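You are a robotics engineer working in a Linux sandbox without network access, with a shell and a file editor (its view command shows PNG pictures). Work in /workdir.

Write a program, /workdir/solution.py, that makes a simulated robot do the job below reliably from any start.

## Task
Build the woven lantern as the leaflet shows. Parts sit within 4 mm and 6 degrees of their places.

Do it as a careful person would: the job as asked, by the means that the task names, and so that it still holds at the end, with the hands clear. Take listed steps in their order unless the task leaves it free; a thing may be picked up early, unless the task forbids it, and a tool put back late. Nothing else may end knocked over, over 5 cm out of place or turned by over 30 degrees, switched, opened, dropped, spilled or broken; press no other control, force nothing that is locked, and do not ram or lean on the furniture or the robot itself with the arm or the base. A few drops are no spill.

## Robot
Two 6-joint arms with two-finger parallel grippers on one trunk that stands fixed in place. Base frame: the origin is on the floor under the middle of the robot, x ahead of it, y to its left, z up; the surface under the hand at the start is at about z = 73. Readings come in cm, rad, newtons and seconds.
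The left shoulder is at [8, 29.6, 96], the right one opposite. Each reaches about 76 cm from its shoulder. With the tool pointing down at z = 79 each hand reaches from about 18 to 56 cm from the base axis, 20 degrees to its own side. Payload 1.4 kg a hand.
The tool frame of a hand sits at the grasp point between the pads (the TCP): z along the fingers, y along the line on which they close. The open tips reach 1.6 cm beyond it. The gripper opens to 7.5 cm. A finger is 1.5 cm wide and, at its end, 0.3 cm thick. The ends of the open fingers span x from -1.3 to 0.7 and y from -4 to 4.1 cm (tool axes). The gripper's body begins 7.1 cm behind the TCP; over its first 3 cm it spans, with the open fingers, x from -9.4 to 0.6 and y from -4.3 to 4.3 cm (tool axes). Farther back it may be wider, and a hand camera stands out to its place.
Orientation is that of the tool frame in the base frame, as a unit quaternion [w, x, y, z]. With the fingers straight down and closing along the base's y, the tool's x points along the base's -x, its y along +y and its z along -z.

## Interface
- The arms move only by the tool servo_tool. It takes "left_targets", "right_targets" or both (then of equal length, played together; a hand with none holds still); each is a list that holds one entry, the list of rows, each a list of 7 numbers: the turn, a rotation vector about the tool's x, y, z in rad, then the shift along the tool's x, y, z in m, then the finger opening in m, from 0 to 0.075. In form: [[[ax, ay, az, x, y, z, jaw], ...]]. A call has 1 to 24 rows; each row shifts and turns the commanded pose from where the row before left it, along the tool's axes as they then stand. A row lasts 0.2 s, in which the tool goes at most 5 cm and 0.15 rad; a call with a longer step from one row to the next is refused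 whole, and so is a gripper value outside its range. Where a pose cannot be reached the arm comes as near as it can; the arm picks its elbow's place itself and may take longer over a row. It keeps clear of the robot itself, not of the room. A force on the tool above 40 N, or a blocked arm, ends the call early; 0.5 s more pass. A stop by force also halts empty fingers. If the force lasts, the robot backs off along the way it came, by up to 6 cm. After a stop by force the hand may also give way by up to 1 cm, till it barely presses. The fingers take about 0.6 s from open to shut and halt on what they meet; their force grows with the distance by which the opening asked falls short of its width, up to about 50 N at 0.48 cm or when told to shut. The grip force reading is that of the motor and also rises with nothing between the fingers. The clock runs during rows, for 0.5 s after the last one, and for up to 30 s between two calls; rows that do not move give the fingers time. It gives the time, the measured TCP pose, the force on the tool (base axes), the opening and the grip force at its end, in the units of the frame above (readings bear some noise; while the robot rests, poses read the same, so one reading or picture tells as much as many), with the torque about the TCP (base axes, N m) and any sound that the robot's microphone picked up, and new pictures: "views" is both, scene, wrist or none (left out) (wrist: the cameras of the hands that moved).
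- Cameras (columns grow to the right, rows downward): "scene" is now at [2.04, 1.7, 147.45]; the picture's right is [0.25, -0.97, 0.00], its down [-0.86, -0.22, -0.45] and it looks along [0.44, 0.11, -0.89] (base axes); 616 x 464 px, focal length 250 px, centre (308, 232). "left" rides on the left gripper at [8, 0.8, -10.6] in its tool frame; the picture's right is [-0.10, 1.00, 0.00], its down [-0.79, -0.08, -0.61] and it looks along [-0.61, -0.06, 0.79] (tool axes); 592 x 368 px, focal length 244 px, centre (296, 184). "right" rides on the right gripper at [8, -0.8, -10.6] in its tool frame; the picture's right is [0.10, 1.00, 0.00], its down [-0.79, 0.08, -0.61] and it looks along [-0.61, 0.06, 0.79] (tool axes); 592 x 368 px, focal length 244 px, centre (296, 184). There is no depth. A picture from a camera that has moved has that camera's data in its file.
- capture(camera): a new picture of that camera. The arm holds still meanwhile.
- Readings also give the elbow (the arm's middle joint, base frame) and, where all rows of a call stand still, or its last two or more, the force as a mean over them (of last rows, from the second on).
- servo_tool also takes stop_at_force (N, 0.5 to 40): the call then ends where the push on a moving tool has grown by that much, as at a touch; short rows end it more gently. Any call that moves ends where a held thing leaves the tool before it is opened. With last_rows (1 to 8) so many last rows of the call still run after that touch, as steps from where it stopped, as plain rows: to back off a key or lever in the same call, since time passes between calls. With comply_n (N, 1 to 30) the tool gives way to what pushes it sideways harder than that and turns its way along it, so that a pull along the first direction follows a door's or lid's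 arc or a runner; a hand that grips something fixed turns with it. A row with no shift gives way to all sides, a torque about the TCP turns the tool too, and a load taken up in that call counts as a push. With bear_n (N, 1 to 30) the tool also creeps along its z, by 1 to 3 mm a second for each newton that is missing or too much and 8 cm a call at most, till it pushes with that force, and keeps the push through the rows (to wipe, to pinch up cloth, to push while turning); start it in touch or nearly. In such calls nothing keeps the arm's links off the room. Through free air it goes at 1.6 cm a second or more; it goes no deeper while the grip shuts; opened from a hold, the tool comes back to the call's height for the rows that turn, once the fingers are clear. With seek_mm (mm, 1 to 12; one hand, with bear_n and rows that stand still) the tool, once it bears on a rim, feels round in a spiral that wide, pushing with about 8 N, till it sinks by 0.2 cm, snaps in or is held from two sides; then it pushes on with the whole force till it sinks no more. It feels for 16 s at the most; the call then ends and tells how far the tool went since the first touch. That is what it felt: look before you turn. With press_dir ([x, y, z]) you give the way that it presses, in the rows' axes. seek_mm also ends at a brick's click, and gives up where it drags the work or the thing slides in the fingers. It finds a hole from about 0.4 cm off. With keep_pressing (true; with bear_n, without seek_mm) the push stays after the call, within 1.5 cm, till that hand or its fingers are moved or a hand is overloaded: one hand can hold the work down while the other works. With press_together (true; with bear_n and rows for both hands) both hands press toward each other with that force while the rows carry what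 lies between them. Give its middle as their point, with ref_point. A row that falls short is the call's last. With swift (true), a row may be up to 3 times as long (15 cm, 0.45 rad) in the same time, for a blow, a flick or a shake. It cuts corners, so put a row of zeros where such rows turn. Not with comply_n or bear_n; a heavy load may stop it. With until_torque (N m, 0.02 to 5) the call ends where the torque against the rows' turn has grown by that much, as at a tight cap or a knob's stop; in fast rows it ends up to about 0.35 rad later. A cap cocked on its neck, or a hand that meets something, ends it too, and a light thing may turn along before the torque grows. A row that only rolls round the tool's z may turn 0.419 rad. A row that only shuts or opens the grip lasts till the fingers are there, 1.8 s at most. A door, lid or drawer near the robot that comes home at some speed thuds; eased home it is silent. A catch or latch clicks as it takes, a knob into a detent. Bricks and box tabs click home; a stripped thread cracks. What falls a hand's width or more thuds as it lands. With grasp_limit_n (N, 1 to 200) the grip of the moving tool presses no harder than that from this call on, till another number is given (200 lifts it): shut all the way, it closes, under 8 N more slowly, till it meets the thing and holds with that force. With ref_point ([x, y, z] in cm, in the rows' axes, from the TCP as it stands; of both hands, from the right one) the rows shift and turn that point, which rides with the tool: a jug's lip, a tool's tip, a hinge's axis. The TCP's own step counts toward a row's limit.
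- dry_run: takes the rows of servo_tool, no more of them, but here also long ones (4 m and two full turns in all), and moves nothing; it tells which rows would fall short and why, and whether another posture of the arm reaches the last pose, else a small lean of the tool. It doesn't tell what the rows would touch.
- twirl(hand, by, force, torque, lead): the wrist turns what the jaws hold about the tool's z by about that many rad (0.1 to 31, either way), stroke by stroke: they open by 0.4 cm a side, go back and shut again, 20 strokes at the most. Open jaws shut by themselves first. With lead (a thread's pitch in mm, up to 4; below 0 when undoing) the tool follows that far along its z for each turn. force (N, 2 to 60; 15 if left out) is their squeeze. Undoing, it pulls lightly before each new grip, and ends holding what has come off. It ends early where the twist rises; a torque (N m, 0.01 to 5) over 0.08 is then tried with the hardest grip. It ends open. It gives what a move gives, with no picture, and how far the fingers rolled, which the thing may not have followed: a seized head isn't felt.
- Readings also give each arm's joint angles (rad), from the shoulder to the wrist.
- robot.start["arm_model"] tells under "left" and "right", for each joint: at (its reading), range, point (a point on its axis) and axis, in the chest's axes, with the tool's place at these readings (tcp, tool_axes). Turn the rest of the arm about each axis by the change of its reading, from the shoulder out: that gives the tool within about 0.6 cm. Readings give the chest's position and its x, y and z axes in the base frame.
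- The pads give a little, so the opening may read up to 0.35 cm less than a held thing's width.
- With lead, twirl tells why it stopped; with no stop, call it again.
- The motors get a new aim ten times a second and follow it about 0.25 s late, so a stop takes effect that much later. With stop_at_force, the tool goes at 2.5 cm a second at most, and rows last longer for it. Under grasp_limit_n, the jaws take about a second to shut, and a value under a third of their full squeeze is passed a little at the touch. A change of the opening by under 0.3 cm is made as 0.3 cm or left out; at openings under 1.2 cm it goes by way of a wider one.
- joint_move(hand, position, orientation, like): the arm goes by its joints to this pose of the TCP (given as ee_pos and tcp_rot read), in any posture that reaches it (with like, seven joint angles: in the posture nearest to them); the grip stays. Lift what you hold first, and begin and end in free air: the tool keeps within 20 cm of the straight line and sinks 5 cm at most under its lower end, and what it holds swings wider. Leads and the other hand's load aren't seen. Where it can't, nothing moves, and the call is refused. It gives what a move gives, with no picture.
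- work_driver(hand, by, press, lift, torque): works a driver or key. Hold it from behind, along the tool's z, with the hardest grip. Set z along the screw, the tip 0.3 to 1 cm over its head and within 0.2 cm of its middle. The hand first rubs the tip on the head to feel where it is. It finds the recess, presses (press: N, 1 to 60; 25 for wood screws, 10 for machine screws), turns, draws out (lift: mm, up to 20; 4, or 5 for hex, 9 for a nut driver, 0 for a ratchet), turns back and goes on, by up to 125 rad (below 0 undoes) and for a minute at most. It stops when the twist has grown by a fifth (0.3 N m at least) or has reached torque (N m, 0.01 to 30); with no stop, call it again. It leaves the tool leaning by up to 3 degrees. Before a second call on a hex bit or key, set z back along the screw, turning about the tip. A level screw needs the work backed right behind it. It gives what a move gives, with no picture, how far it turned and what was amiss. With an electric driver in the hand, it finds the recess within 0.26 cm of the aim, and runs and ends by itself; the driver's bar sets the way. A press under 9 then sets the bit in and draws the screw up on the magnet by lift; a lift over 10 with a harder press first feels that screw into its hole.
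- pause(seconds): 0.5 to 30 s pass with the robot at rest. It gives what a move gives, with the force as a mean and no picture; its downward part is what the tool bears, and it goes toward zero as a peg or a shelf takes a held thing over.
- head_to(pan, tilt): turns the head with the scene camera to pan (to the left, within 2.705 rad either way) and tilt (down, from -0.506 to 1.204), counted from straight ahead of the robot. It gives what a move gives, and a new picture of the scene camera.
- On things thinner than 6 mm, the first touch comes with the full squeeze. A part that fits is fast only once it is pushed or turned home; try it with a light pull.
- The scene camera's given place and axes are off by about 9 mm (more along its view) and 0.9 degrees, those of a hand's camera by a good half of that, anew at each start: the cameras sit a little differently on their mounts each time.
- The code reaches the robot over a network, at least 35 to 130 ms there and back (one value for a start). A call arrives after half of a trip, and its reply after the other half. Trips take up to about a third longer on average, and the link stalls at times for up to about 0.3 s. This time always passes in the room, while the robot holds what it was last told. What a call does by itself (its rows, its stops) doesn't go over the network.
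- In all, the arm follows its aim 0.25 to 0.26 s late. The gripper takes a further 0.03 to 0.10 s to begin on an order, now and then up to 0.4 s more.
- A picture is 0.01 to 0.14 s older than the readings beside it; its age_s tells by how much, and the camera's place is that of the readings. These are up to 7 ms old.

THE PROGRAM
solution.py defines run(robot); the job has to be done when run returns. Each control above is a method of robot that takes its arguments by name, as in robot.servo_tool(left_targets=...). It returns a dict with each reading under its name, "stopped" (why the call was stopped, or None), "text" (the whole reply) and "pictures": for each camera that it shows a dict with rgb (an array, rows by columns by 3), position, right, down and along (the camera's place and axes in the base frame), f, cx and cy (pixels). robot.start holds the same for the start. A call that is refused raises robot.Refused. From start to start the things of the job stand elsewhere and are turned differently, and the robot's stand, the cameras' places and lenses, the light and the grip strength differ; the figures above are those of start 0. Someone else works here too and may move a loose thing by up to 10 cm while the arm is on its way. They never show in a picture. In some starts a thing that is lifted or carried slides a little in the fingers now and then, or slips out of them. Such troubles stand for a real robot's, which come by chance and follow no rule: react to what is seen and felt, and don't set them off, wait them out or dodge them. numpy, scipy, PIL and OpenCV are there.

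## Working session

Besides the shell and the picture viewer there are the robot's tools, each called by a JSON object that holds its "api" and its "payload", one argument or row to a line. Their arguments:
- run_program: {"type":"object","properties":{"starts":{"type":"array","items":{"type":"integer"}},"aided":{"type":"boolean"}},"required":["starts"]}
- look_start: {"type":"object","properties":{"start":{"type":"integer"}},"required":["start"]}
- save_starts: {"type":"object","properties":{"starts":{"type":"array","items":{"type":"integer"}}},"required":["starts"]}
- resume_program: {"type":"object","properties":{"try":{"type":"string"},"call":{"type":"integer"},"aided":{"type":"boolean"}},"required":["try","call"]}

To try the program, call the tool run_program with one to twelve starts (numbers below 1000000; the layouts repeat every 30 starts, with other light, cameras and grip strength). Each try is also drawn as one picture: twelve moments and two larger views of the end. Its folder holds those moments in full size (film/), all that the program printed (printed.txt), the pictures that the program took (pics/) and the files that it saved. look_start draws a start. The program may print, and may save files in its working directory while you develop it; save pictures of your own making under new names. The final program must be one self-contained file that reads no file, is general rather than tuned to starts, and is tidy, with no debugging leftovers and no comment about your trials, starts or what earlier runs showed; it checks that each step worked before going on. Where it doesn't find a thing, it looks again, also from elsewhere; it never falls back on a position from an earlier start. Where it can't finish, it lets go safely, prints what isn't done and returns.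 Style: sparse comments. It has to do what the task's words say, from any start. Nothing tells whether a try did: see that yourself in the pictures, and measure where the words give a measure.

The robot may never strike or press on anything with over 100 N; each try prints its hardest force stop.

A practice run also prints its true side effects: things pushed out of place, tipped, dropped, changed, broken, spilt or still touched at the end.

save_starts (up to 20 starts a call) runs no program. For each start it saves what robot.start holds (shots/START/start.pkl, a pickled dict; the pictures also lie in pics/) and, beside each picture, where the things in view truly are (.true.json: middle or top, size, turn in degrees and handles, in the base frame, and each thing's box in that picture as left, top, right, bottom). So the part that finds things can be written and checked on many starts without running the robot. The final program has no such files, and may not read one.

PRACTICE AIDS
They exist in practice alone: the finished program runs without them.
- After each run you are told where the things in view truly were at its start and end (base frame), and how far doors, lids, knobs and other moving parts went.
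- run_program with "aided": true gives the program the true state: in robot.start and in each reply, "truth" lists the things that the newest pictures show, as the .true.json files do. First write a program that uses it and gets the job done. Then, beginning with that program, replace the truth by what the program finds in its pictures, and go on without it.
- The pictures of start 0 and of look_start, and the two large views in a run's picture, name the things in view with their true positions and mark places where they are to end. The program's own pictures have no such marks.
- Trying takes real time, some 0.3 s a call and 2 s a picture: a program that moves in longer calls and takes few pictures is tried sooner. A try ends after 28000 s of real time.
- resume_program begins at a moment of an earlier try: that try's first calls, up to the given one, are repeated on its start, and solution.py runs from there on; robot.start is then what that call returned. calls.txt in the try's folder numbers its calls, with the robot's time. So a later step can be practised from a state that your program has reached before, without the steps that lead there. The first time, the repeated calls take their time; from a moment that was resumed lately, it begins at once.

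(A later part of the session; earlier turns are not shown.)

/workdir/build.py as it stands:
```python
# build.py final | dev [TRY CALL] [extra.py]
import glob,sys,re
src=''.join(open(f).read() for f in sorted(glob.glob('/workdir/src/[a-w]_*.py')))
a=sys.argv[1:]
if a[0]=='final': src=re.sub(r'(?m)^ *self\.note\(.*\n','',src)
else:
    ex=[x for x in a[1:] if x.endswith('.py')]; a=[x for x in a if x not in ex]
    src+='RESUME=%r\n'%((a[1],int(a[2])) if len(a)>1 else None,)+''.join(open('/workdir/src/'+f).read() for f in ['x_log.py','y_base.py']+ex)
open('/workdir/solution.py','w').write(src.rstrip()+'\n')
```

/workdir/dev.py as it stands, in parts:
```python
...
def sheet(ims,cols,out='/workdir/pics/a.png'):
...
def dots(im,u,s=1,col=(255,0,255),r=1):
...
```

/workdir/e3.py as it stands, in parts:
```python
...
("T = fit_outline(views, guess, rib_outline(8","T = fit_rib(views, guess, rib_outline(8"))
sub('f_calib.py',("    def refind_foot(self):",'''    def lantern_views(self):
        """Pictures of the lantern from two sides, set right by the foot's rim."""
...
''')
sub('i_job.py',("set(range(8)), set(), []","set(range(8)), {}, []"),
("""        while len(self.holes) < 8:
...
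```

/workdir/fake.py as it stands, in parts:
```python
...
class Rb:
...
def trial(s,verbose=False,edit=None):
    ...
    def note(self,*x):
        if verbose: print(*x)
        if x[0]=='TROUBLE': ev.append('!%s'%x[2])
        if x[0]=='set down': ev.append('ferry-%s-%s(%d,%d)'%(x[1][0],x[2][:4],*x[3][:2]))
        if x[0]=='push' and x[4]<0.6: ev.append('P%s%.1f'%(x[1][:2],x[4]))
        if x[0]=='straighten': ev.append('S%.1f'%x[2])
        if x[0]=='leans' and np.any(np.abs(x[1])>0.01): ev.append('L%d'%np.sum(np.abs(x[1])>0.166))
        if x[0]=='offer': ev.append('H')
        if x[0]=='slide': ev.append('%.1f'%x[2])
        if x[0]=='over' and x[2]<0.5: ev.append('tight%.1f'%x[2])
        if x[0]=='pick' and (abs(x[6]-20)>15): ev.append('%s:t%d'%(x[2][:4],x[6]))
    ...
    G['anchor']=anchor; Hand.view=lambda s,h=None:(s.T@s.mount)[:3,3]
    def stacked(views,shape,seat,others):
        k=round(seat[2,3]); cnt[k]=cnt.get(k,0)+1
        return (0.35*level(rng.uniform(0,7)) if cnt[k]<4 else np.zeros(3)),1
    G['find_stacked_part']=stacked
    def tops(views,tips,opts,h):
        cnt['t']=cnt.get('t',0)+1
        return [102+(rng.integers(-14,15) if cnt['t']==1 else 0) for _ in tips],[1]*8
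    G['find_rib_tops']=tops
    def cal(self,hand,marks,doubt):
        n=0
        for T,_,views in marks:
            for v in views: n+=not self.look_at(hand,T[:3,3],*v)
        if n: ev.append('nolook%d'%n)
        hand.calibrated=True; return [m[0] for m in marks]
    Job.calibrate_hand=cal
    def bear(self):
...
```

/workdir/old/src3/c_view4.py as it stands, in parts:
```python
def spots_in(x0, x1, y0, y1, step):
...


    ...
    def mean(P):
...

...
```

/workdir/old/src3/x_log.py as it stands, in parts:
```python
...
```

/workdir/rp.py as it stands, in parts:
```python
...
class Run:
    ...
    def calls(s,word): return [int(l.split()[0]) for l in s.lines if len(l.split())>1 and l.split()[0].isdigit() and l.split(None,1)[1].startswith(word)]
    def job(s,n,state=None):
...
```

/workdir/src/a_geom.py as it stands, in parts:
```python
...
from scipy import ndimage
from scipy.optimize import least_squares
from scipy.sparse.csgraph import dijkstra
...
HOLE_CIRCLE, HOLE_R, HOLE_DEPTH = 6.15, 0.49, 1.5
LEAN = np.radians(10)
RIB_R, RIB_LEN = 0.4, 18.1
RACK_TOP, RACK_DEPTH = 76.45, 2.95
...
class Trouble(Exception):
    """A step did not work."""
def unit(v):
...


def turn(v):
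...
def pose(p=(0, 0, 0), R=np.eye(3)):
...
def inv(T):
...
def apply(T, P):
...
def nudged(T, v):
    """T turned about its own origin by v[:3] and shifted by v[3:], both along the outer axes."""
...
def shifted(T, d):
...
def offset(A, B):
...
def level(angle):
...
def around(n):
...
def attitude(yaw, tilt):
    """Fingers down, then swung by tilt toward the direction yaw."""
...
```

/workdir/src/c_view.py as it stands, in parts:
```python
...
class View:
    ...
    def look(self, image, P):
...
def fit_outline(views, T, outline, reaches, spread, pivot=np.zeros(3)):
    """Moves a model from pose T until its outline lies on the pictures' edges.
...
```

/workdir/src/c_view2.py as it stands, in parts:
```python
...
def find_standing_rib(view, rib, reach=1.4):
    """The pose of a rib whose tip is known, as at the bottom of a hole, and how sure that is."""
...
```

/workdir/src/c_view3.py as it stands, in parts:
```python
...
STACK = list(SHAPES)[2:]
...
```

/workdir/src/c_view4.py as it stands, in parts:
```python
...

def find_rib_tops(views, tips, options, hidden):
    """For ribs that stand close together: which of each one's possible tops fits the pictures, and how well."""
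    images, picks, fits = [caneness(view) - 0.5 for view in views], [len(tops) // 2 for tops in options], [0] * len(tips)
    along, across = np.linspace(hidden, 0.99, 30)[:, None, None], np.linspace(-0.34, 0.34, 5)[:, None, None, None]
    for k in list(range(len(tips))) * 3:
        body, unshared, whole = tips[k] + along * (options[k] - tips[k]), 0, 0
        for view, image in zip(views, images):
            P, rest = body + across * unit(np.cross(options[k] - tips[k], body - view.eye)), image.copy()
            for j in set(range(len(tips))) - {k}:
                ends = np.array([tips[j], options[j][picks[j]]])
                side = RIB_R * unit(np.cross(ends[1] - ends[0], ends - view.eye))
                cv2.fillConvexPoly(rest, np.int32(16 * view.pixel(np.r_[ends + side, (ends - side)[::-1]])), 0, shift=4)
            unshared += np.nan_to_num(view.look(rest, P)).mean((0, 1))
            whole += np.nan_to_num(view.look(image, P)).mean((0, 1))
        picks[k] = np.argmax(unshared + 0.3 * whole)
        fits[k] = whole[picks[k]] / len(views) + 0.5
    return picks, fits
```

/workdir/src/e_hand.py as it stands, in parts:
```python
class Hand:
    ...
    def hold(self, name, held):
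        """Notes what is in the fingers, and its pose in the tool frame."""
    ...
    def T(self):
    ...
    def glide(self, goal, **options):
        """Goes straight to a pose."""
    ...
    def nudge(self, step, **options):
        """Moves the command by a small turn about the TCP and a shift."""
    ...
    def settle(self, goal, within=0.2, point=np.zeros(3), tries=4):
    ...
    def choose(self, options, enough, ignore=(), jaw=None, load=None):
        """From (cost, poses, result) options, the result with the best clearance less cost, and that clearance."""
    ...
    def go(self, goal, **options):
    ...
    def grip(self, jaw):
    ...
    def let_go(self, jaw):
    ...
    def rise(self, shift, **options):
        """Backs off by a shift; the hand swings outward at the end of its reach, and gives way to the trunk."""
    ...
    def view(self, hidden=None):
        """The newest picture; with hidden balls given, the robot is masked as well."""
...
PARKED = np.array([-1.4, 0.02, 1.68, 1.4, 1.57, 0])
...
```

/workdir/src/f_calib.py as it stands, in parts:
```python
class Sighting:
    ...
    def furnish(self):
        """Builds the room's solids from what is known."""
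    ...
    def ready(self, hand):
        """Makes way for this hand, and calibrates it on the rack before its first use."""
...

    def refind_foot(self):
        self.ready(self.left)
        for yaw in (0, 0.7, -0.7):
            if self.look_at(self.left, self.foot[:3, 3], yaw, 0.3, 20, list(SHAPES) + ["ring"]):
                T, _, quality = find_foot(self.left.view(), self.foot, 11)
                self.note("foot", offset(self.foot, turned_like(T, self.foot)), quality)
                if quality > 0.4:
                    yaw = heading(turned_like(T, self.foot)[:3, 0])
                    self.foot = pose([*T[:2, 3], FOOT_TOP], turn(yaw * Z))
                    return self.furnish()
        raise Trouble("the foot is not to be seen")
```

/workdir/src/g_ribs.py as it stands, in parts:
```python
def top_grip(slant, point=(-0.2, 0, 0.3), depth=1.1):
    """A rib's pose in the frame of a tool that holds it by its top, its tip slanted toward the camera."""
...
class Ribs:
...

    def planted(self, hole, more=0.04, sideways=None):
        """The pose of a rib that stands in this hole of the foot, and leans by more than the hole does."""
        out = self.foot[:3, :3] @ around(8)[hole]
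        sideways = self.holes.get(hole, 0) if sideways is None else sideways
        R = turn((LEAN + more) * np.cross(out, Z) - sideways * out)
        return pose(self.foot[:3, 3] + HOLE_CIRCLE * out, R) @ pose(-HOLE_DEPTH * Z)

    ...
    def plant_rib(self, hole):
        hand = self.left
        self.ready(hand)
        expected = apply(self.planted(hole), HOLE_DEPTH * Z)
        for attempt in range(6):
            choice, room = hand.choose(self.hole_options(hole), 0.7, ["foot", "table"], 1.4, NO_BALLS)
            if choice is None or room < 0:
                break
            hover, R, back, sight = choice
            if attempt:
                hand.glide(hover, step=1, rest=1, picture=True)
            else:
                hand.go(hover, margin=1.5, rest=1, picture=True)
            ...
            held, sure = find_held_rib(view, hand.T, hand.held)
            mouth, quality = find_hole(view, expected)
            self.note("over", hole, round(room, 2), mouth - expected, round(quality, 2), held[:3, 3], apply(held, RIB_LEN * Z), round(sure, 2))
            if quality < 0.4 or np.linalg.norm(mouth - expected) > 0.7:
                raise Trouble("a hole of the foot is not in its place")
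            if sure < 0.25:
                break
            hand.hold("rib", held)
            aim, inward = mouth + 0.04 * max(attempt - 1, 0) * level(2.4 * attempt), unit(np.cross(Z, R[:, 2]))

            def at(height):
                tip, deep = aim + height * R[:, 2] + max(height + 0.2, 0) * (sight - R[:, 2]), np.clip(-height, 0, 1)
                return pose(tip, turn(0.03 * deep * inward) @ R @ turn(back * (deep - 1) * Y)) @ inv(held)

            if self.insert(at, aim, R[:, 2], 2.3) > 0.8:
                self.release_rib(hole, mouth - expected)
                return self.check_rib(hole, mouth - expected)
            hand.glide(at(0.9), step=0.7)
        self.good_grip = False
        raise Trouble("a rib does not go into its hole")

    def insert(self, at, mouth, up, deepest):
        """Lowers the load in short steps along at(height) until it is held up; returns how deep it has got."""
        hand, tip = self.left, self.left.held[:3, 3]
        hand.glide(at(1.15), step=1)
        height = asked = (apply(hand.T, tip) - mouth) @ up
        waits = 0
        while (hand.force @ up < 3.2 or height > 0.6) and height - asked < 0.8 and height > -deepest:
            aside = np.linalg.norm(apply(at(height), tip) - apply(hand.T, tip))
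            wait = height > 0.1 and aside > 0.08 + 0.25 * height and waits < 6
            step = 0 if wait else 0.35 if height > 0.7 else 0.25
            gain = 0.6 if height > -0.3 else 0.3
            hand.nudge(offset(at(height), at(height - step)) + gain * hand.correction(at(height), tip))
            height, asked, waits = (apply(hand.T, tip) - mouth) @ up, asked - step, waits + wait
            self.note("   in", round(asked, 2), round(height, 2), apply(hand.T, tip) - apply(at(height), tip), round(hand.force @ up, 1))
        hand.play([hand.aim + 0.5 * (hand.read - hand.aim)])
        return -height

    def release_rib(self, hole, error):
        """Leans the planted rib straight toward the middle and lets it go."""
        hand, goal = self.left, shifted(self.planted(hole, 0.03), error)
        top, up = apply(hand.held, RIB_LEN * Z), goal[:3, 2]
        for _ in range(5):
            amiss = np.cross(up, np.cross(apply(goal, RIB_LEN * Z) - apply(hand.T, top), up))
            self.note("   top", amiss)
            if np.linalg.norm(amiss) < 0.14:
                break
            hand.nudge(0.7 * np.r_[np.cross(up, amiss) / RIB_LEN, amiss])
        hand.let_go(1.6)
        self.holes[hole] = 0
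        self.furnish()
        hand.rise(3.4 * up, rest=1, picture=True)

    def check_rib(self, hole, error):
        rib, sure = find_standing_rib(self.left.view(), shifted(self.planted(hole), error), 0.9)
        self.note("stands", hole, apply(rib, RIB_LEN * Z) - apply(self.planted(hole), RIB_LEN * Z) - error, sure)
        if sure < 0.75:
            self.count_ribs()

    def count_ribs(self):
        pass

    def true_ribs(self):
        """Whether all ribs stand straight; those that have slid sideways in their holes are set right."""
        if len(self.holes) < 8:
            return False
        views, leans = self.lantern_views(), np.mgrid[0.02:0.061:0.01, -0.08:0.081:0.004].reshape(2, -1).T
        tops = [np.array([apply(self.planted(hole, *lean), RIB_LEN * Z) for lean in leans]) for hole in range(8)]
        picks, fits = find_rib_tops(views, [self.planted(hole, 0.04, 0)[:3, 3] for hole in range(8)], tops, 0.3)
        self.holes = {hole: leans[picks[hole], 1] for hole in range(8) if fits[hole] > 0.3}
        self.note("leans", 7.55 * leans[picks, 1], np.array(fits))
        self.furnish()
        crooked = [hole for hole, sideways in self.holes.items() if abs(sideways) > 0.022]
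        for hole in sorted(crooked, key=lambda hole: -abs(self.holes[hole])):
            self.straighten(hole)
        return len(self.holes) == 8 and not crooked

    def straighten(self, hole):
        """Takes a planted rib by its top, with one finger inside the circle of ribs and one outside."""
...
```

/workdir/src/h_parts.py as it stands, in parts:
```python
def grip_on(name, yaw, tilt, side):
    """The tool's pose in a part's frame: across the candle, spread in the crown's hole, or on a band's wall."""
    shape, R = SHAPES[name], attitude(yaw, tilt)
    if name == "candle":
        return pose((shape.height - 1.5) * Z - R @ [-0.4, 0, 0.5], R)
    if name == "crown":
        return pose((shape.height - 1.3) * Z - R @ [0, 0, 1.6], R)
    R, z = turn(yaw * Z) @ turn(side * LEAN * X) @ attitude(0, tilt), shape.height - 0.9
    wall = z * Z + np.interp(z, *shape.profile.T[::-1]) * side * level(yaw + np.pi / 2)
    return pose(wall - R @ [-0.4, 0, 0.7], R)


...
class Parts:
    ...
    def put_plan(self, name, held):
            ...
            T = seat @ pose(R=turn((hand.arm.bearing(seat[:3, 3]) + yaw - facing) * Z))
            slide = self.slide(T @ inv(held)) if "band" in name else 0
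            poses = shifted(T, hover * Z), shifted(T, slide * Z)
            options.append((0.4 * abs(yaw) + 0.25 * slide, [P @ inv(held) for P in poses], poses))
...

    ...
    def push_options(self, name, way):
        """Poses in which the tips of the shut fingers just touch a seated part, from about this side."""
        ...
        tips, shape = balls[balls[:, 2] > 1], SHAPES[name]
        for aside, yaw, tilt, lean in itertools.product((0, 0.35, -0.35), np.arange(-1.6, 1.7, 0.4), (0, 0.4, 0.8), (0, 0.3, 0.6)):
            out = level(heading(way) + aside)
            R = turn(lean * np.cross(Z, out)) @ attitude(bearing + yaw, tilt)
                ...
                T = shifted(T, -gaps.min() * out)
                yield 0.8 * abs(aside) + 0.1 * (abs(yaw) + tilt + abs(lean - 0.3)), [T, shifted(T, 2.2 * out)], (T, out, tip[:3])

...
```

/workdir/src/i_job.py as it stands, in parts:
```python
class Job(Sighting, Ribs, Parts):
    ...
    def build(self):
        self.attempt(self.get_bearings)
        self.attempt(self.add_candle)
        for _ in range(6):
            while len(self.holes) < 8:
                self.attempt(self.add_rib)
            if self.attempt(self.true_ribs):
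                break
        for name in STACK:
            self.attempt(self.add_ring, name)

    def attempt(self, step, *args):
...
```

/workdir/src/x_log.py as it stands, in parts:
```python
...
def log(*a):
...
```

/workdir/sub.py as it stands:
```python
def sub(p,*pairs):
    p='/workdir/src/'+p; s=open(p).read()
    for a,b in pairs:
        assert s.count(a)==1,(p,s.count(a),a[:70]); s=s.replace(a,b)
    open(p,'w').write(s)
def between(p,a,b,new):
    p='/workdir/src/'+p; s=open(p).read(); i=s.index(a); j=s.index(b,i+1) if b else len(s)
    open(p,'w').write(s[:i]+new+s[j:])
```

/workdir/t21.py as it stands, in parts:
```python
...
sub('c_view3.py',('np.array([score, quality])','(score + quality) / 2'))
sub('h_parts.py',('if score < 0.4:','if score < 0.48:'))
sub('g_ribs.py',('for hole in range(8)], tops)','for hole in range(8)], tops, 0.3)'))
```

View /workdir/pics/a.png

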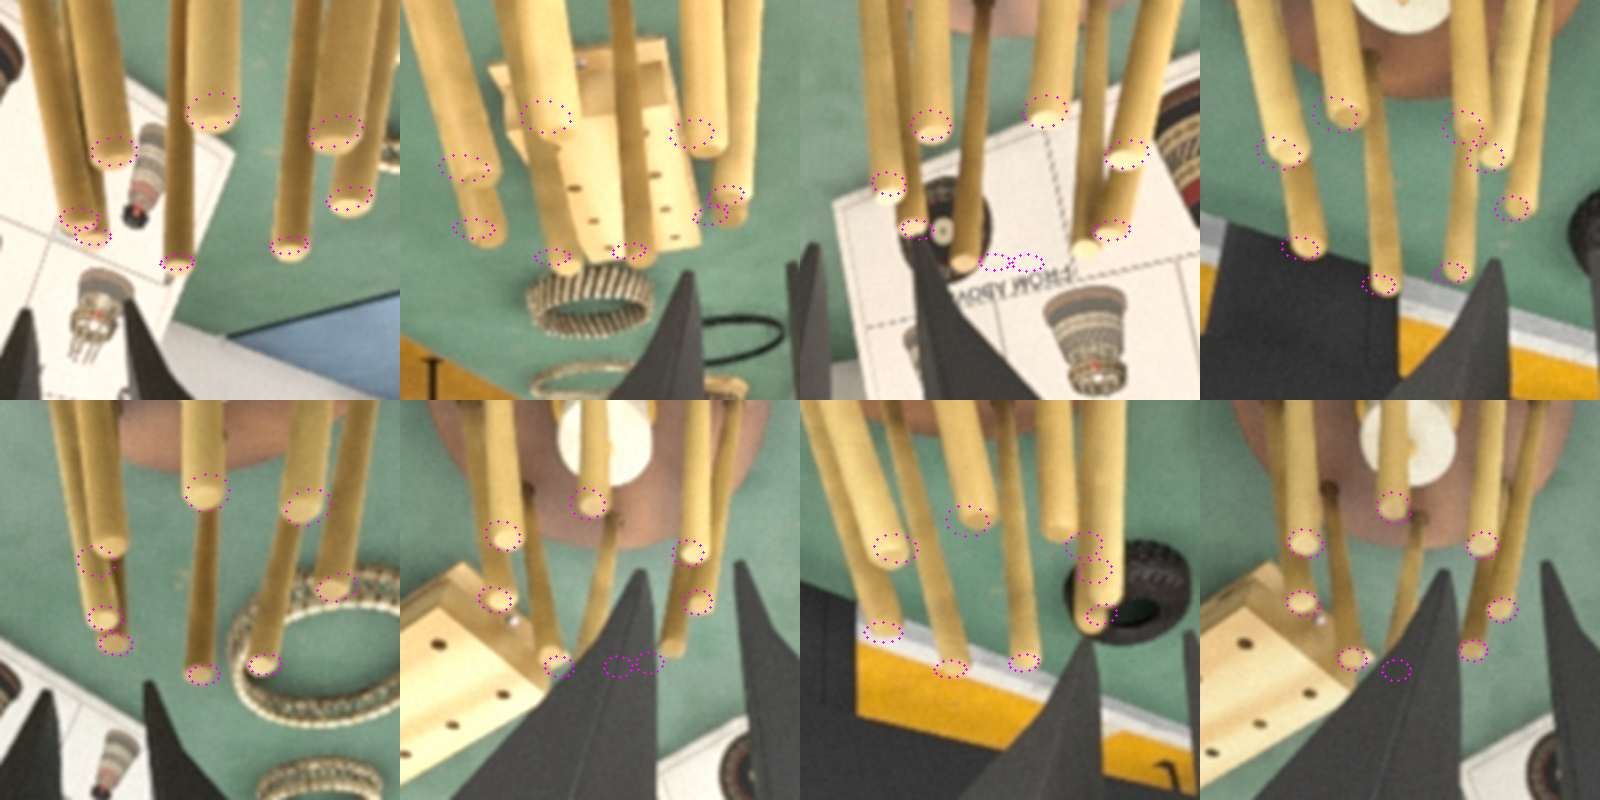

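```bash
cd /workdir && cat > t32.py <<'E'
from rp import *
R=Run('026_start48'); ims=[]
for n in (29,35,42,105):
    J=R.job(n); h=J.left; v=h.view()
    ims.append(cv2.resize(v.rgb[:300,200:400],None,fx=2,fy=2,interpolation=cv2.INTER_CUBIC))
sheet(ims,4)
for n in list(range(29,43))+list(range(99,107)):
    J=R.job(n); h=J.left; t=[np.array(t['centre']) for t in R.L[n].get('truth') or [] if 'rib' in t['name']]
    t=min(t,key=lambda c:np.linalg.norm(c-apply(h.T,[2.5,0,8]))) if t else 0*Z
    print(n,h.T[:3,3],h.gap,t,apply(inv(h.T),t),h.force)
E
python3 t32.py
```

```text
29 [45.18 -0.24 93.67] 2.84 [45.5 -1.7 82.5] [ 2.15 -0.89 11.03] [ 3.5 -0.8  1. ]
30 [46.06 -1.23 90.75] 2.84 [45.5 -1.7 82.5] [ 2.75 -0.68  7.79] [ 0.6 -0.7  0.7]
31 [46.21 -1.48 90.51] 2.84 [45.5 -1.7 82.5] [ 2.98 -0.58  7.45] [-0.7  0.1  0.4]
32 [46.2  -1.47 90.59] 2.84 [45.5 -1.7 82.5] [ 2.96 -0.59  7.54] [ 1.4 -1.5 -0.5]
33 [46.2  -1.47 90.59] 0.67 [45.5 -1.7 82.6] [ 2.93 -0.59  7.45] [ 2.4 -2.2 -0.2]
34 [45.59 -1.25 94.53] 0.67 [45.1 -1.6 86.3] [ 3.15 -0.56  7.6 ] [ 1.5 -2.1 -0.2]
35 [54.19 16.55 92.71] 0.7 [55.6 15.6 85.5] [ 1.71 -1.11  7.13] [-2.5  1.3 -1.5]
36 [55.26 16.89 92.01] 0.7 [56.1 16.  84.8] [ 1.63 -1.04  7.06] [-2.3  0.7 -0.4]
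37 [55.63 16.6  91.85] 0.7 [56.4 15.9 84.5] [ 1.86 -0.95  7.12] [-2.5  0.2 -0.6]
38 [55.61 16.61 91.54] 0.7 [56.5 15.9 84.2] [ 1.74 -0.88  7.17] [ 1.2 -0.2  0.4]
39 [55.66 16.48 91.49] 0.7 [56.5 15.9 84.2] [ 1.83 -0.79  7.09] [-2.  -0.4  3. ]
40 [55.67 16.52 91.42] 0.7 [56.5 15.9 84.2] [ 1.76 -0.82  7.03] [-3.3  0.9  1.5]
41 [55.54 16.74 91.64] 0.7 [56.4 15.9 84.2] [ 1.71 -1.02  7.27] [ 1.6 -0.2  1.4]
42 [54.7  16.74 91.9 ] 0.7 [55.9 16.5 84.6] [ 1.71 -0.79  7.16] [ 2.9 -0.9  0. ]
99 [ 33.22   8.21 106.57] 2.78 [ 33.4  -0.6 106.9] [ 2.58 -0.24  8.43] [-0.2 -0.3 -0.9]
100 [ 33.32   8.26 106.79] 2.78 [ 33.4  -0.6 106.9] [2.62 0.03 8.46] [ 0.7 -0.4 -0.6]
101 [ 33.42   8.3  106.8 ] 0.66 [ 33.4  -0.6 107. ] [ 2.76 -0.02  8.46] [0.2 0.7 1. ]
102 [ 33.42   8.3  106.8 ] 0.66 [ 33.5  -0.6 107.1] [ 2.71 -0.15  8.48] [-0.3  0.2  0.3]
103 [ 33.42   8.3  106.8 ] 0.66 [ 33.5  -0.6 107.1] [ 2.71 -0.15  8.48] [ 0.1 -0.6  0.9]
104 [ 33.43   8.3  106.93] 0.66 [ 33.5  -0.6 107.1] [ 2.67 -0.02  8.49] [-0.2 -0.5 -0.1]
105 [53.67 13.94 93.23] 0.66 [54.1 11.8 85.3] [ 2.69 -0.59  7.74] [-1.1  1.4 -1.2]
106 [53.95 13.88 92.99] 0.66 [54.5 12.5 84.9] [ 2.76 -0.45  7.74] [-1.7  0.9  0.4]
```

View /workdir/pics/a.png

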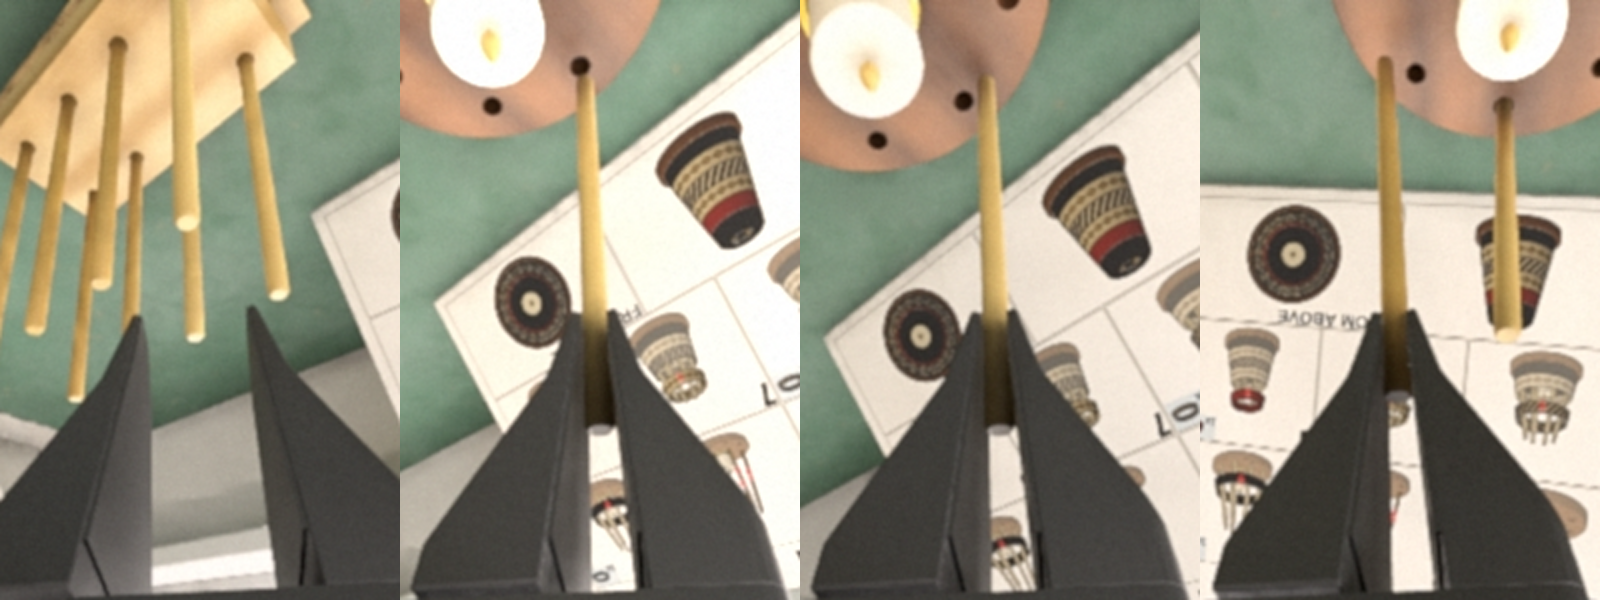

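```bash
cd /workdir && python3 - <<'E'
from sub import *
sub('a_geom.py',("RIB_R, RIB_LEN = 0.4, 18.1","RIB_R, RIB_LEN, RIB_TOP = 0.4, 18.1, 91.3"),
("from scipy.optimize import least_squares","from scipy.optimize import least_squares, linear_sum_assignment"))
between('c_view4.py','def find_rib_tops',None,'''def find_filled_holes(view, foot):
    """In a picture from right above: the holes that do not show as dark dots."""
    foot = fit_outline([view], foot, foot_rim, (8, 5, 3), [1e-3] * 3 + [1, 1, 0.3])[0]
    holes, soft = apply(foot, HOLE_CIRCLE * around(8))[:, None], cv2.GaussianBlur(view.red, (0, 0), 1)
    darkest = view.look(soft, holes + spots_in(-0.4, 0.41, -0.4, 0.41, 0.1) * [1, 1, 0]).min(1)
    return np.flatnonzero(darkest > 0.45 * np.sort(view.look(soft, holes + around(12)))[:, 3])


def find_rib_tops(view, foot):
    """In a picture from right above: the eight tops, how far each has slid sideways, and the poorest match."""
    image, outs = np.log(view.rgb[..., 1] + 30), around(8) @ foot[:3, :3].T
    spots = spots_in(-4, 4, -4, 4, 0.04) * [1, 1, 0]
    spots = spots[np.abs(np.linalg.norm(spots, axis=1) - 2.8) < 1]
    middle = np.r_[foot[:2, 3], RIB_TOP]
    inside, outside = (np.sort(view.look(image, middle + spots[:, None] + r * around(24))) for r in (0.3, 0.5))
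    score, tops = np.nan_to_num(inside[:, :12].mean(1) - outside[:, :16].mean(1)), []
    for _ in range(8):
        poorest = score.max()
        tops.append(spots[score.argmax()])
        score[np.linalg.norm(spots - tops[-1], axis=1) < 0.7] = 0
    tops = np.array(tops)[linear_sum_assignment(outs @ np.transpose(tops), maximize=True)[1]]
    circle = least_squares(lambda c: np.sum((tops - c) * outs, 1) - c[2], 2.7 * Z, loss="soft_l1", f_scale=0.05).x
    return middle + tops, np.sum((tops - circle) * np.cross(Z, outs), 1), poorest


''')
sub('f_calib.py',("""    def refind_foot(self):
""","""    def apex_view(self):
        \"\"\"A picture from the point that the ribs lean toward.\"\"\"
        hand, options = self.left, []
        self.ready(hand)
        for z, yaw, tilt in itertools.product((105, 107, 109), np.arange(-2.25, 2.3, 0.25), (-0.35, -0.5)):
            R = attitude(hand.arm.bearing(self.foot[:3, 3]) + yaw, tilt)
            T = pose([*self.foot[:2, 3], z] - R @ hand.mount[:3, 3], R)
            options.append((0.1 * abs(yaw) + 0.02 * (z - 105), [T], T))
        T, room = hand.choose(options, 1.8, jaw=7.5)
        if room < 1:
            raise Trouble("the lantern cannot be seen from above")
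        hand.go(T, margin=1.5, jaw=7.5, rest=1, picture=True)
        return hand.view()

    def refind_foot(self):
"""))
sub('g_ribs.py',
("""    def planted(self, hole, more=0.04, sideways=None):
""","""    def planted(self, hole, more=0.04):
"""),
("""        sideways = self.holes.get(hole, 0) if sideways is None else sideways
        R = turn((LEAN + more) * np.cross(out, Z) - sideways * out)
""","""        R = turn((LEAN + more) * np.cross(out, Z) - self.holes.get(hole, 0) / RIB_LEN * out)
"""),
("""        expected = apply(self.planted(hole), HOLE_DEPTH * Z)
""","""        expected, early = apply(self.planted(hole), HOLE_DEPTH * Z), 0
"""),
("""            aim, inward = mouth + 0.04 * max(attempt - 1, 0) * level(2.4 * attempt), unit(np.cross(Z, R[:, 2]))
""","""            aim = mouth + early * sight + 0.04 * max(attempt - 1, 0) * level(2.4 * attempt)
            inward = unit(np.cross(Z, R[:, 2]))
"""),
("""            if self.insert(at, aim, R[:, 2], 2.3) > 0.8:
                self.release_rib(hole, mouth - expected)
                return self.check_rib(hole, mouth - expected)
            hand.glide(at(0.9), step=0.7)
""","""            depth = self.insert(at, aim, R[:, 2], 2.3)
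            if depth > 0.8:
                return self.release_rib(hole, mouth - expected)
            hand.glide(at(1), step=0.7)
            early = np.clip(early - depth - 0.1, 0, 0.5)
"""),
("aside > 0.08 + 0.25 * height and waits < 6","aside > 0.1 + 0.12 * height and waits < 7"),
)
between('g_ribs.py','    def release_rib',None,'''    def release_rib(self, hole, error):
        """Leans the planted rib straight toward the middle, lets it go and sees that it stands."""
        hand, goal = self.left, shifted(self.planted(hole, 0.03), error)
        top, up = apply(hand.held, RIB_LEN * Z), goal[:3, 2]
        for _ in range(5):
            amiss = np.cross(up, np.cross(apply(goal, RIB_LEN * Z) - apply(hand.T, top), up))
            self.note("   top", amiss)
            if np.linalg.norm(amiss) < 0.14:
                break
            hand.nudge(0.7 * np.r_[np.cross(up, amiss) / RIB_LEN, amiss])
        hand.let_go(1.6)
        hand.rise(3.4 * up, rest=1, picture=True)
        self.holes[hole] = 0
        self.furnish()
        sure = find_standing_rib(hand.view(), shifted(self.planted(hole), error), 0.9)[1]
        self.note("stands", hole, sure)
        if sure < 0.9 or len(self.holes) == 8:
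            self.count_ribs()
        if hole not in self.holes:
            raise Trouble("a rib does not stand in its hole")

    def count_ribs(self):
        self.holes = dict.fromkeys(find_filled_holes(self.apex_view(), self.foot), 0)
        self.note("count", list(map(int, self.holes)))
        self.furnish()

    def true_ribs(self):
        """Sets those ribs right that have slid sideways in their holes."""
        for allowed in (0.25, 0.3, 0.35, 0.4, 0.4):
            tops, slid, poorest = find_rib_tops(self.apex_view(), self.foot)
            self.note("leans", slid, round(poorest, 2))
            if poorest < 0.2:
                raise Trouble("not all ribs are to be seen")
            self.holes = dict(enumerate(slid))
            self.furnish()
            crooked = [hole for hole in np.argsort(-np.abs(slid)) if abs(slid[hole]) > allowed]
            if not any([self.straighten(hole, tops[hole]) for hole in crooked]):
                return

    def straighten(self, hole, top):
        """Shifts a rib's top in a light grip, with one finger inside the circle of ribs and one outside."""
        hand, out, options = self.left, self.foot[:3, :3] @ around(8)[hole], []
        rib, way = self.planted(hole, 0.025), -self.holes[hole] * np.cross(Z, out)
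        rib = shifted(rib, top + 0.25 * out - apply(rib, RIB_LEN * Z))
        bearing = hand.arm.bearing(top)
        for yaw, slant, x in itertools.product(np.radians(np.arange(-100, 101, 10)), (0.2, 0.45, 0, 0.7), (-0.1, 0.3, -0.5)):
            tool = rib @ pose(R=turn((bearing + yaw) * Z)) @ inv(top_grip(slant, (x, 0, 0.8), 0.3))
            cost = 0.1 * abs(yaw) + 0.7 * abs(level(bearing + yaw) @ out) + 0.3 * abs(x + 0.1) + 0.2 * abs(slant - 0.2)
            options.append((cost, [shifted(tool, 2.5 * Z), tool], tool))
        tool, room = hand.choose(options, 0.6, [("rib", hole)], 1.9)
        self.note("straighten", hole, round(room, 2))
        if room < 0:
            return False
        hand.go(shifted(tool, 2.5 * Z), margin=1.5, jaw=1.9)
        hand.glide(tool, step=1)
        hand.settle(tool, 0.15)
        hand.grip(0.7)
        goal = nudged(hand.T, np.r_[np.cross(rib[:3, 2], way) / RIB_LEN, way])
        for _ in range(5):
            left = offset(hand.T, goal)[3:] @ unit(way)
            self.note("   top", offset(hand.T, goal)[3:], round(left, 2), hand.gap, hand.force)
            if left < 0.08:
                break
            hand.nudge(0.7 * left * np.r_[np.cross(rib[:3, 2], unit(way)) / RIB_LEN, unit(way)])
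        hand.grip(1.7)
        hand.rise(2.5 * Z)
        self.holes[hole] = 0
        self.furnish()
        return True


''')
sub('h_parts.py',("(shape.height - 1.3) * Z - R @ [0, 0, 1.6]","(shape.height - 1.1) * Z - R @ [0, 0, 1.6]"),
("""if "band" in name else 0
""","""if "band" in name else 0.15 * (name == "crown")
"""))
sub('i_job.py',("""        for _ in range(6):
            while len(self.holes) < 8:
                self.attempt(self.add_rib)
            if self.attempt(self.true_ribs):
                break
        for name in STACK:
            self.attempt(self.add_ring, name)
""","""        while len(self.holes) < 8:
            self.attempt(self.add_rib)
        for name in STACK[:-1]:
            self.attempt(self.add_ring, name)
        self.attempt(self.true_ribs)
        self.attempt(self.add_ring, "crown")
"""))
s=open('/workdir/fake.py').read()
i=s.index("    def tops(views"); j=s.index("    G['find_rib_tops']")
s=s[:i]+"""    def tops(view,foot):
        cnt['t']=cnt.get('t',0)+1; sl=rng.uniform(-.8,.8,8)*(cnt['t']==1); o=around(8)@foot[:3,:3].T
        return np.r_[foot[:2,3],RIB_TOP]+2.65*o+sl[:,None]*np.cross(Z,o),sl,1
    G['find_filled_holes']=lambda v,f:range(8)
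"""+s[j:]
s=s.replace("        if x[0]=='leans' and np.any(np.abs(x[1])>0.01): ev.append('L%d'%np.sum(np.abs(x[1])>0.166))\n","")
open('/workdir/fake.py','w').write(s)
E
cat > t33.py <<'E'
from rp import *
for name in ('026_start48','026_start39'):
    R=Run(name)
    for n in R.calls('apex'):
        J=R.job(n); v=J.left.view(); view=v
        foot = fit_outline([view], J.foot, foot_rim, (8, 5, 3), [1e-3] * 3 + [1, 1, 0.3])[0]
        holes, soft = apply(foot, HOLE_CIRCLE * around(8))[:, None], cv2.GaussianBlur(view.red, (0, 0), 1)
        darkest = view.look(soft, holes + spots_in(-0.4, 0.41, -0.4, 0.41, 0.1) * [1, 1, 0]).min(1)
        print(n,find_filled_holes(v,J.foot),darkest/np.sort(view.look(soft, holes + around(12)))[:, 3],*find_rib_tops(v,J.foot)[1:])
E
python3 t33.py; bash fakeall.sh 23 18 9 2 5 14; cat /tmp/all.txt
```

```text
158 [0 1 7] [0.9  1.17 0.26 0.17 0.37 0.44 0.2  1.  ] [-0.52 -0.14  1.91  0.23  0.26  1.8   0.72  0.38] 0.20581532
252 [0 1 2 5 6 7] [0.86 0.84 1.13 0.26 0.27 1.69 1.04 0.84] [-0.93 -0.56 -0.18 -0.5   0.44  0.28  0.26  0.37] 0.21510696
326 [0 1 2 3 4 5 6 7] [0.86 0.89 1.01 1.02 1.07 1.03 0.9  0.78] [-0.86 -0.55 -0.    0.02  0.22  0.27  0.04  0.44] 0.36670685
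353 [0 1 2 3 4 5 6 7] [0.91 0.88 1.06 1.01 1.04 1.01 0.94 0.87] [ 0.7  -0.55  0.04 -0.06  0.22  0.24 -0.88 -0.46] 0.38785648
477 [0 1 2 3 4 5 6 7] [0.86 0.49 0.7  0.61 0.76 0.61 0.61 0.46] [ 0.75 -0.52  0.28 -0.07  0.25  0.24 -0.79 -0.76] 1.1205268
133 [0 6 7] [0.8  0.2  0.17 0.28 0.19 0.23 0.97 0.87] [ 1.51  0.38 -0.58 -2.02 -0.15 -1.67 -0.    0.8 ] 0.23029995
236 [0 1 2 5 6 7] [0.8  0.96 1.06 0.23 0.27 0.99 0.89 0.92] [-0.82 -0.18  0.03  2.52  0.58 -0.6   0.86  0.27] 0.20937014
327 [0 1 2 3 4 5 6 7] [0.79 0.84 0.79 0.91 0.97 0.99 0.83 0.93] [-0.83 -0.38 -0.87  0.03  0.2   0.06  0.82  0.37] 0.32393456
367 [0 1 2 3 4 5 6 7] [1.22 0.84 0.81 0.88 1.   1.   0.82 0.98] [-0.12 -0.61 -0.47 -0.01  0.34  0.05  0.3  -0.45] 0.290174
396 [0 1 2 3 4 5 6 7] [1.06 0.94 0.96 0.94 1.09 0.96 0.84 0.9 ] [ 0.15 -0.21 -0.01 -0.01  0.41  0.02  0.39  0.03] 0.35082197
543 [0 1 2 3 4 5 6 7] [0.52 0.68 0.52 0.8  0.7  0.7  0.77 0.56] [ 0.55 -0.47 -0.02 -0.08  0.63  0.03  0.57  0.12] 1.1650715
2 H3 tight0.4 9.2 V(31/32/36,-60/32/36) 7.0 stri:t39 4.8 3.0 red :t0 1.4 S0.6 S0.6 S0.5 S0.3 0.2 76s
5 cand:t-25 ferry-l-cand(33,5) H tight0.5 9.2 V(27/32/37,-64/32/37) 7.4 5.4 3.4 1.6 S0.5 S0.6 S0.6 S0.5 S0.6 0.2 73s
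9 H5 tight0.5 H2 tight0.3 blac:t-37 5.0 V(12/32/37,-79/32/37) 7.2 ferry-r-stri(24,-25) 5.2 3.4 red :t0 1.6 S0.5 S0.6 S0.6 S0.7 S0.4 S0.6 S0.5 S0.5 0.2 105s
14 cand:t-38 ferry-r-cand(33,-10) H3 tight0.4 H tight0.4 H tight0.4 blac:t-37 5.2 V(3/32/37,-88/32/37) 7.0 ferry-r-stri(27,-22) 5.4 3.4 red :t-11 1.6 S0.5 S0.5 S0.5 S0.3 0.2 104s
18 H5 9.2 V(25/32/36,-65/32/36) 7.4 stri:t48 5.0 3.4 1.4 Pre0.3 S0.2 S0.4 S0.5 S0.5 S0.5 0.2 82s
23 H8 9.4 V(18/32/37,-73/32/37) 7.4 Pwi-inf ferry-r-stri(24,-19) 5.4 3.2 1.4 S0.6 S0.5 S0.6 0.2 102s
```

```bash
cd /workdir && python3 - <<'E'
from sub import *
sub('c_view4.py',("darkest > 0.45 *","darkest > 0.6 *"))
E
cat > t34.py <<'E'
from rp import *
for name in ('025_start53',):
    R=Run(name); J=R.job(234); J.holes=dict.fromkeys(range(8),0); J.placed=['candle']+STACK; J.slots=set(); J.at={}; J.furnish(); J.right.read=PARKED; J.left.hold(None,None)
    for n in STACK[1:]:
        print(n,np.array([J.left.choose(J.push_options(n,w),0.8,[n],0)[1] for w in around(12)]))
E
python3 t34.py
```

```text
wide openwork band [-inf 0.84 0.92 0.81 0.91 0.9  0.85 0.9  0.92 0.85 0.1  -inf]
striped band [-inf 0.8  0.92 0.82 0.91 0.9  0.89 0.9  0.92 0.92 0.12 -inf]
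narrow openwork band [-inf 0.55 0.92 0.83 0.91 0.9  0.89 0.9  0.78 0.92 0.53 -inf]
red band [-inf 0.53 0.92 0.82 0.91 0.9  0.89 0.9  0.92 0.92 0.51 -inf]
crown [1.05 1.03 1.03 0.9  1.05 1.08 1.06 1.03 1.03 1.05 1.03 -inf]
```

```bash
cd /workdir && python3 - <<'E'
from sub import *
sub('h_parts.py',("""        for aside, yaw, tilt, lean in itertools.product((0, 0.35, -0.35), np.arange(-1.6, 1.7, 0.4), (0, 0.4, 0.8), (0, 0.3, 0.6)):
""","""        asides, yaws = np.arange(-1.05, 1.1, 0.35), np.arange(-1.6, 1.7, 0.4)
        for aside, yaw, tilt, lean in itertools.product(asides, yaws, (0, 0.4, 0.8), (0, 0.3, 0.6)):
"""),("yield 0.8 * abs(aside)","yield 0.45 * abs(aside)"))
E
time python3 t34.py; python3 build.py dev
```

```text
wide openwork band [0.77 0.84 0.92 0.81 0.91 0.9  0.85 0.9  0.92 0.85 0.92 0.85]
striped band [0.77 0.8  0.92 0.82 0.91 0.9  0.89 0.9  0.92 0.92 0.92 0.92]
narrow openwork band [0.78 0.92 0.92 0.83 0.91 0.9  0.89 0.9  0.78 0.92 0.92 0.92]
red band [0.92 0.92 0.92 0.82 0.91 0.9  0.89 0.9  0.92 0.92 0.92 0.92]
crown [1.05 1.03 1.03 0.9  1.05 1.08 1.06 1.03 1.03 1.05 1.03 1.06]
real	0m32.121s
user	0m32.018s
sys	0m0.128s
```

{"api": "run_program", "payload": {
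  "starts": [83,44],
  "aided": true
}}

```text
start 83: the program ran to its end; ended at 1220 s after 635 calls; force stops 0; side effects: none; picture: runs/027_start83/film.png
truly, at the start (base frame, cm): drilled lantern foot middle [51.6, 8.2, 74.5], turned 4.0 degrees; battery candle middle [38.4, 2.6, 76.3], turned -150.0 degrees; cane rib middle [45.5, -11.7, 82.5], turned 90.0 degrees; cane rib middle [45.5, -15.9, 82.5], turned 90.0 degrees; cane rib middle [45.5, -20.1, 82.5], turned 90.0 degrees; cane rib middle [45.5, -24.3, 82.5], turned 90.0 degrees; cane rib middle [50.5, -11.7, 82.5], turned 90.0 degrees; cane rib middle [50.5, -15.9, 82.5], turned 90.0 degrees; cane rib middle [50.5, -20.1, 82.5], turned 90.0 degrees; cane rib middle [50.5, -24.3, 82.5], turned 90.0 degrees; black lantern band middle [32.3, 44.6, 74.5], turned 178.0 degrees; wide openwork band middle [55.3, 26.9, 74.5], turned -86.0 degrees; striped lantern band middle [40.5, -39.8, 74.5], turned -70.0 degrees; narrow openwork band middle [55.6, 44.4, 74.5], turned 178.0 degrees; red lantern band middle [31.2, 14.3, 74.5], turned -60.0 degrees; black lantern crown middle [32.7, -8.2, 74.3], turned -58.0 degrees
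truly, at the end (base frame, cm): drilled lantern foot middle [51.6, 8.3, 74.5], turned 4.0 degrees; battery candle middle [51.7, 8.3, 78.5], turned -135.0 degrees; cane rib middle [54.3, 12.0, 82.5], turned -113.0 degrees; cane rib middle [52.3, 3.7, 82.5], turned -141.0 degrees; cane rib middle [54.1, 8.5, 82.7], turned -153.0 degrees; cane rib middle [55.1, 5.6, 82.4], turned -120.0 degrees; cane rib middle [48.2, 11.3, 82.5], turned -75.0 degrees; cane rib middle [47.2, 8.4, 82.5], turned -139.0 degrees; cane rib middle [51.5, 12.8, 82.5], turned -142.0 degrees; cane rib middle [48.9, 4.6, 82.5], turned -96.0 degrees; black lantern band middle [51.7, 8.1, 76.6], turned 122.0 degrees; wide openwork band middle [52.0, 8.3, 79.6], turned -107.0 degrees; striped lantern band middle [52.0, 8.4, 82.5], turned 39.0 degrees; narrow openwork band middle [52.1, 8.0, 85.4], turned 153.0 degrees; red lantern band middle [52.4, 11.0, 89.2], turned -21.0 degrees; black lantern crown middle [32.7, -8.2, 74.3], turned -58.0 degrees
Not finished: the foot is not to be seen. Ribs missing: 0; parts missing: crown.

start 44: the program ran to its end; ended at 1039 s after 529 calls; force stops 0; side effects: none; picture: runs/027_start44/film.png
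truly, at the start (base frame, cm): drilled lantern foot middle [27.9, 11.6, 74.5], turned 95.0 degrees; battery candle middle [18.8, -21.3, 76.3], turned 17.0 degrees; cane rib middle [40.5, -6.7, 82.5], turned 90.0 degrees; cane rib middle [40.5, -10.9, 82.5], turned 90.0 degrees; cane rib middle [40.5, -15.1, 82.5], turned 90.0 degrees; cane rib middle [40.5, -19.3, 82.5], turned 90.0 degrees; cane rib middle [45.5, -6.7, 82.5], turned 90.0 degrees; cane rib middle [45.5, -10.9, 82.5], turned 90.0 degrees; cane rib middle [45.5, -15.1, 82.5], turned 90.0 degrees; cane rib middle [45.5, -19.3, 82.5], turned 90.0 degrees; black lantern band middle [23.4, 49.7, 74.5], turned -86.0 degrees; wide openwork band middle [41.8, 30.0, 74.5], turned -87.0 degrees; striped lantern band middle [34.7, -35.9, 74.5], turned 20.0 degrees; narrow openwork band middle [43.1, 49.0, 74.5], turned -167.0 degrees; red lantern band middle [24.7, 31.2, 74.5], turned -81.0 degrees; black lantern crown middle [24.2, -6.3, 74.3], turned 42.0 degrees
truly, at the end (base frame, cm): drilled lantern foot middle [27.9, 11.6, 74.5], turned 95.0 degrees; battery candle middle [27.9, 11.5, 78.5], turned 136.0 degrees; cane rib middle [31.6, 8.9, 82.5], turned 81.0 degrees; cane rib middle [28.2, 7.0, 82.5], turned 106.0 degrees; cane rib middle [30.8, 15.0, 82.5], turned -119.0 degrees; cane rib middle [25.0, 8.1, 82.5], turned 173.0 degrees; cane rib middle [32.1, 11.6, 82.9], turned 106.0 degrees; cane rib middle [24.3, 14.4, 82.5], turned -141.0 degrees; cane rib middle [27.4, 16.1, 82.5], turned -142.0 degrees; cane rib middle [23.4, 11.1, 82.5], turned -164.0 degrees; black lantern band middle [27.8, 11.5, 76.6], turned -115.0 degrees; wide openwork band middle [27.9, 11.4, 79.6], turned -131.0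 degrees; striped lantern band middle [27.9, 11.4, 82.5], turned 4.0 degrees; narrow openwork band middle [27.9, 11.4, 85.4], turned 121.0 degrees; red lantern band middle [28.0, 11.4, 88.3], turned -118.0 degrees; black lantern crown middle [24.2, -6.3, 74.3], turned 42.0 degrees
Not finished: the foot is not to be seen. Ribs missing: 0; parts missing: crown.
```

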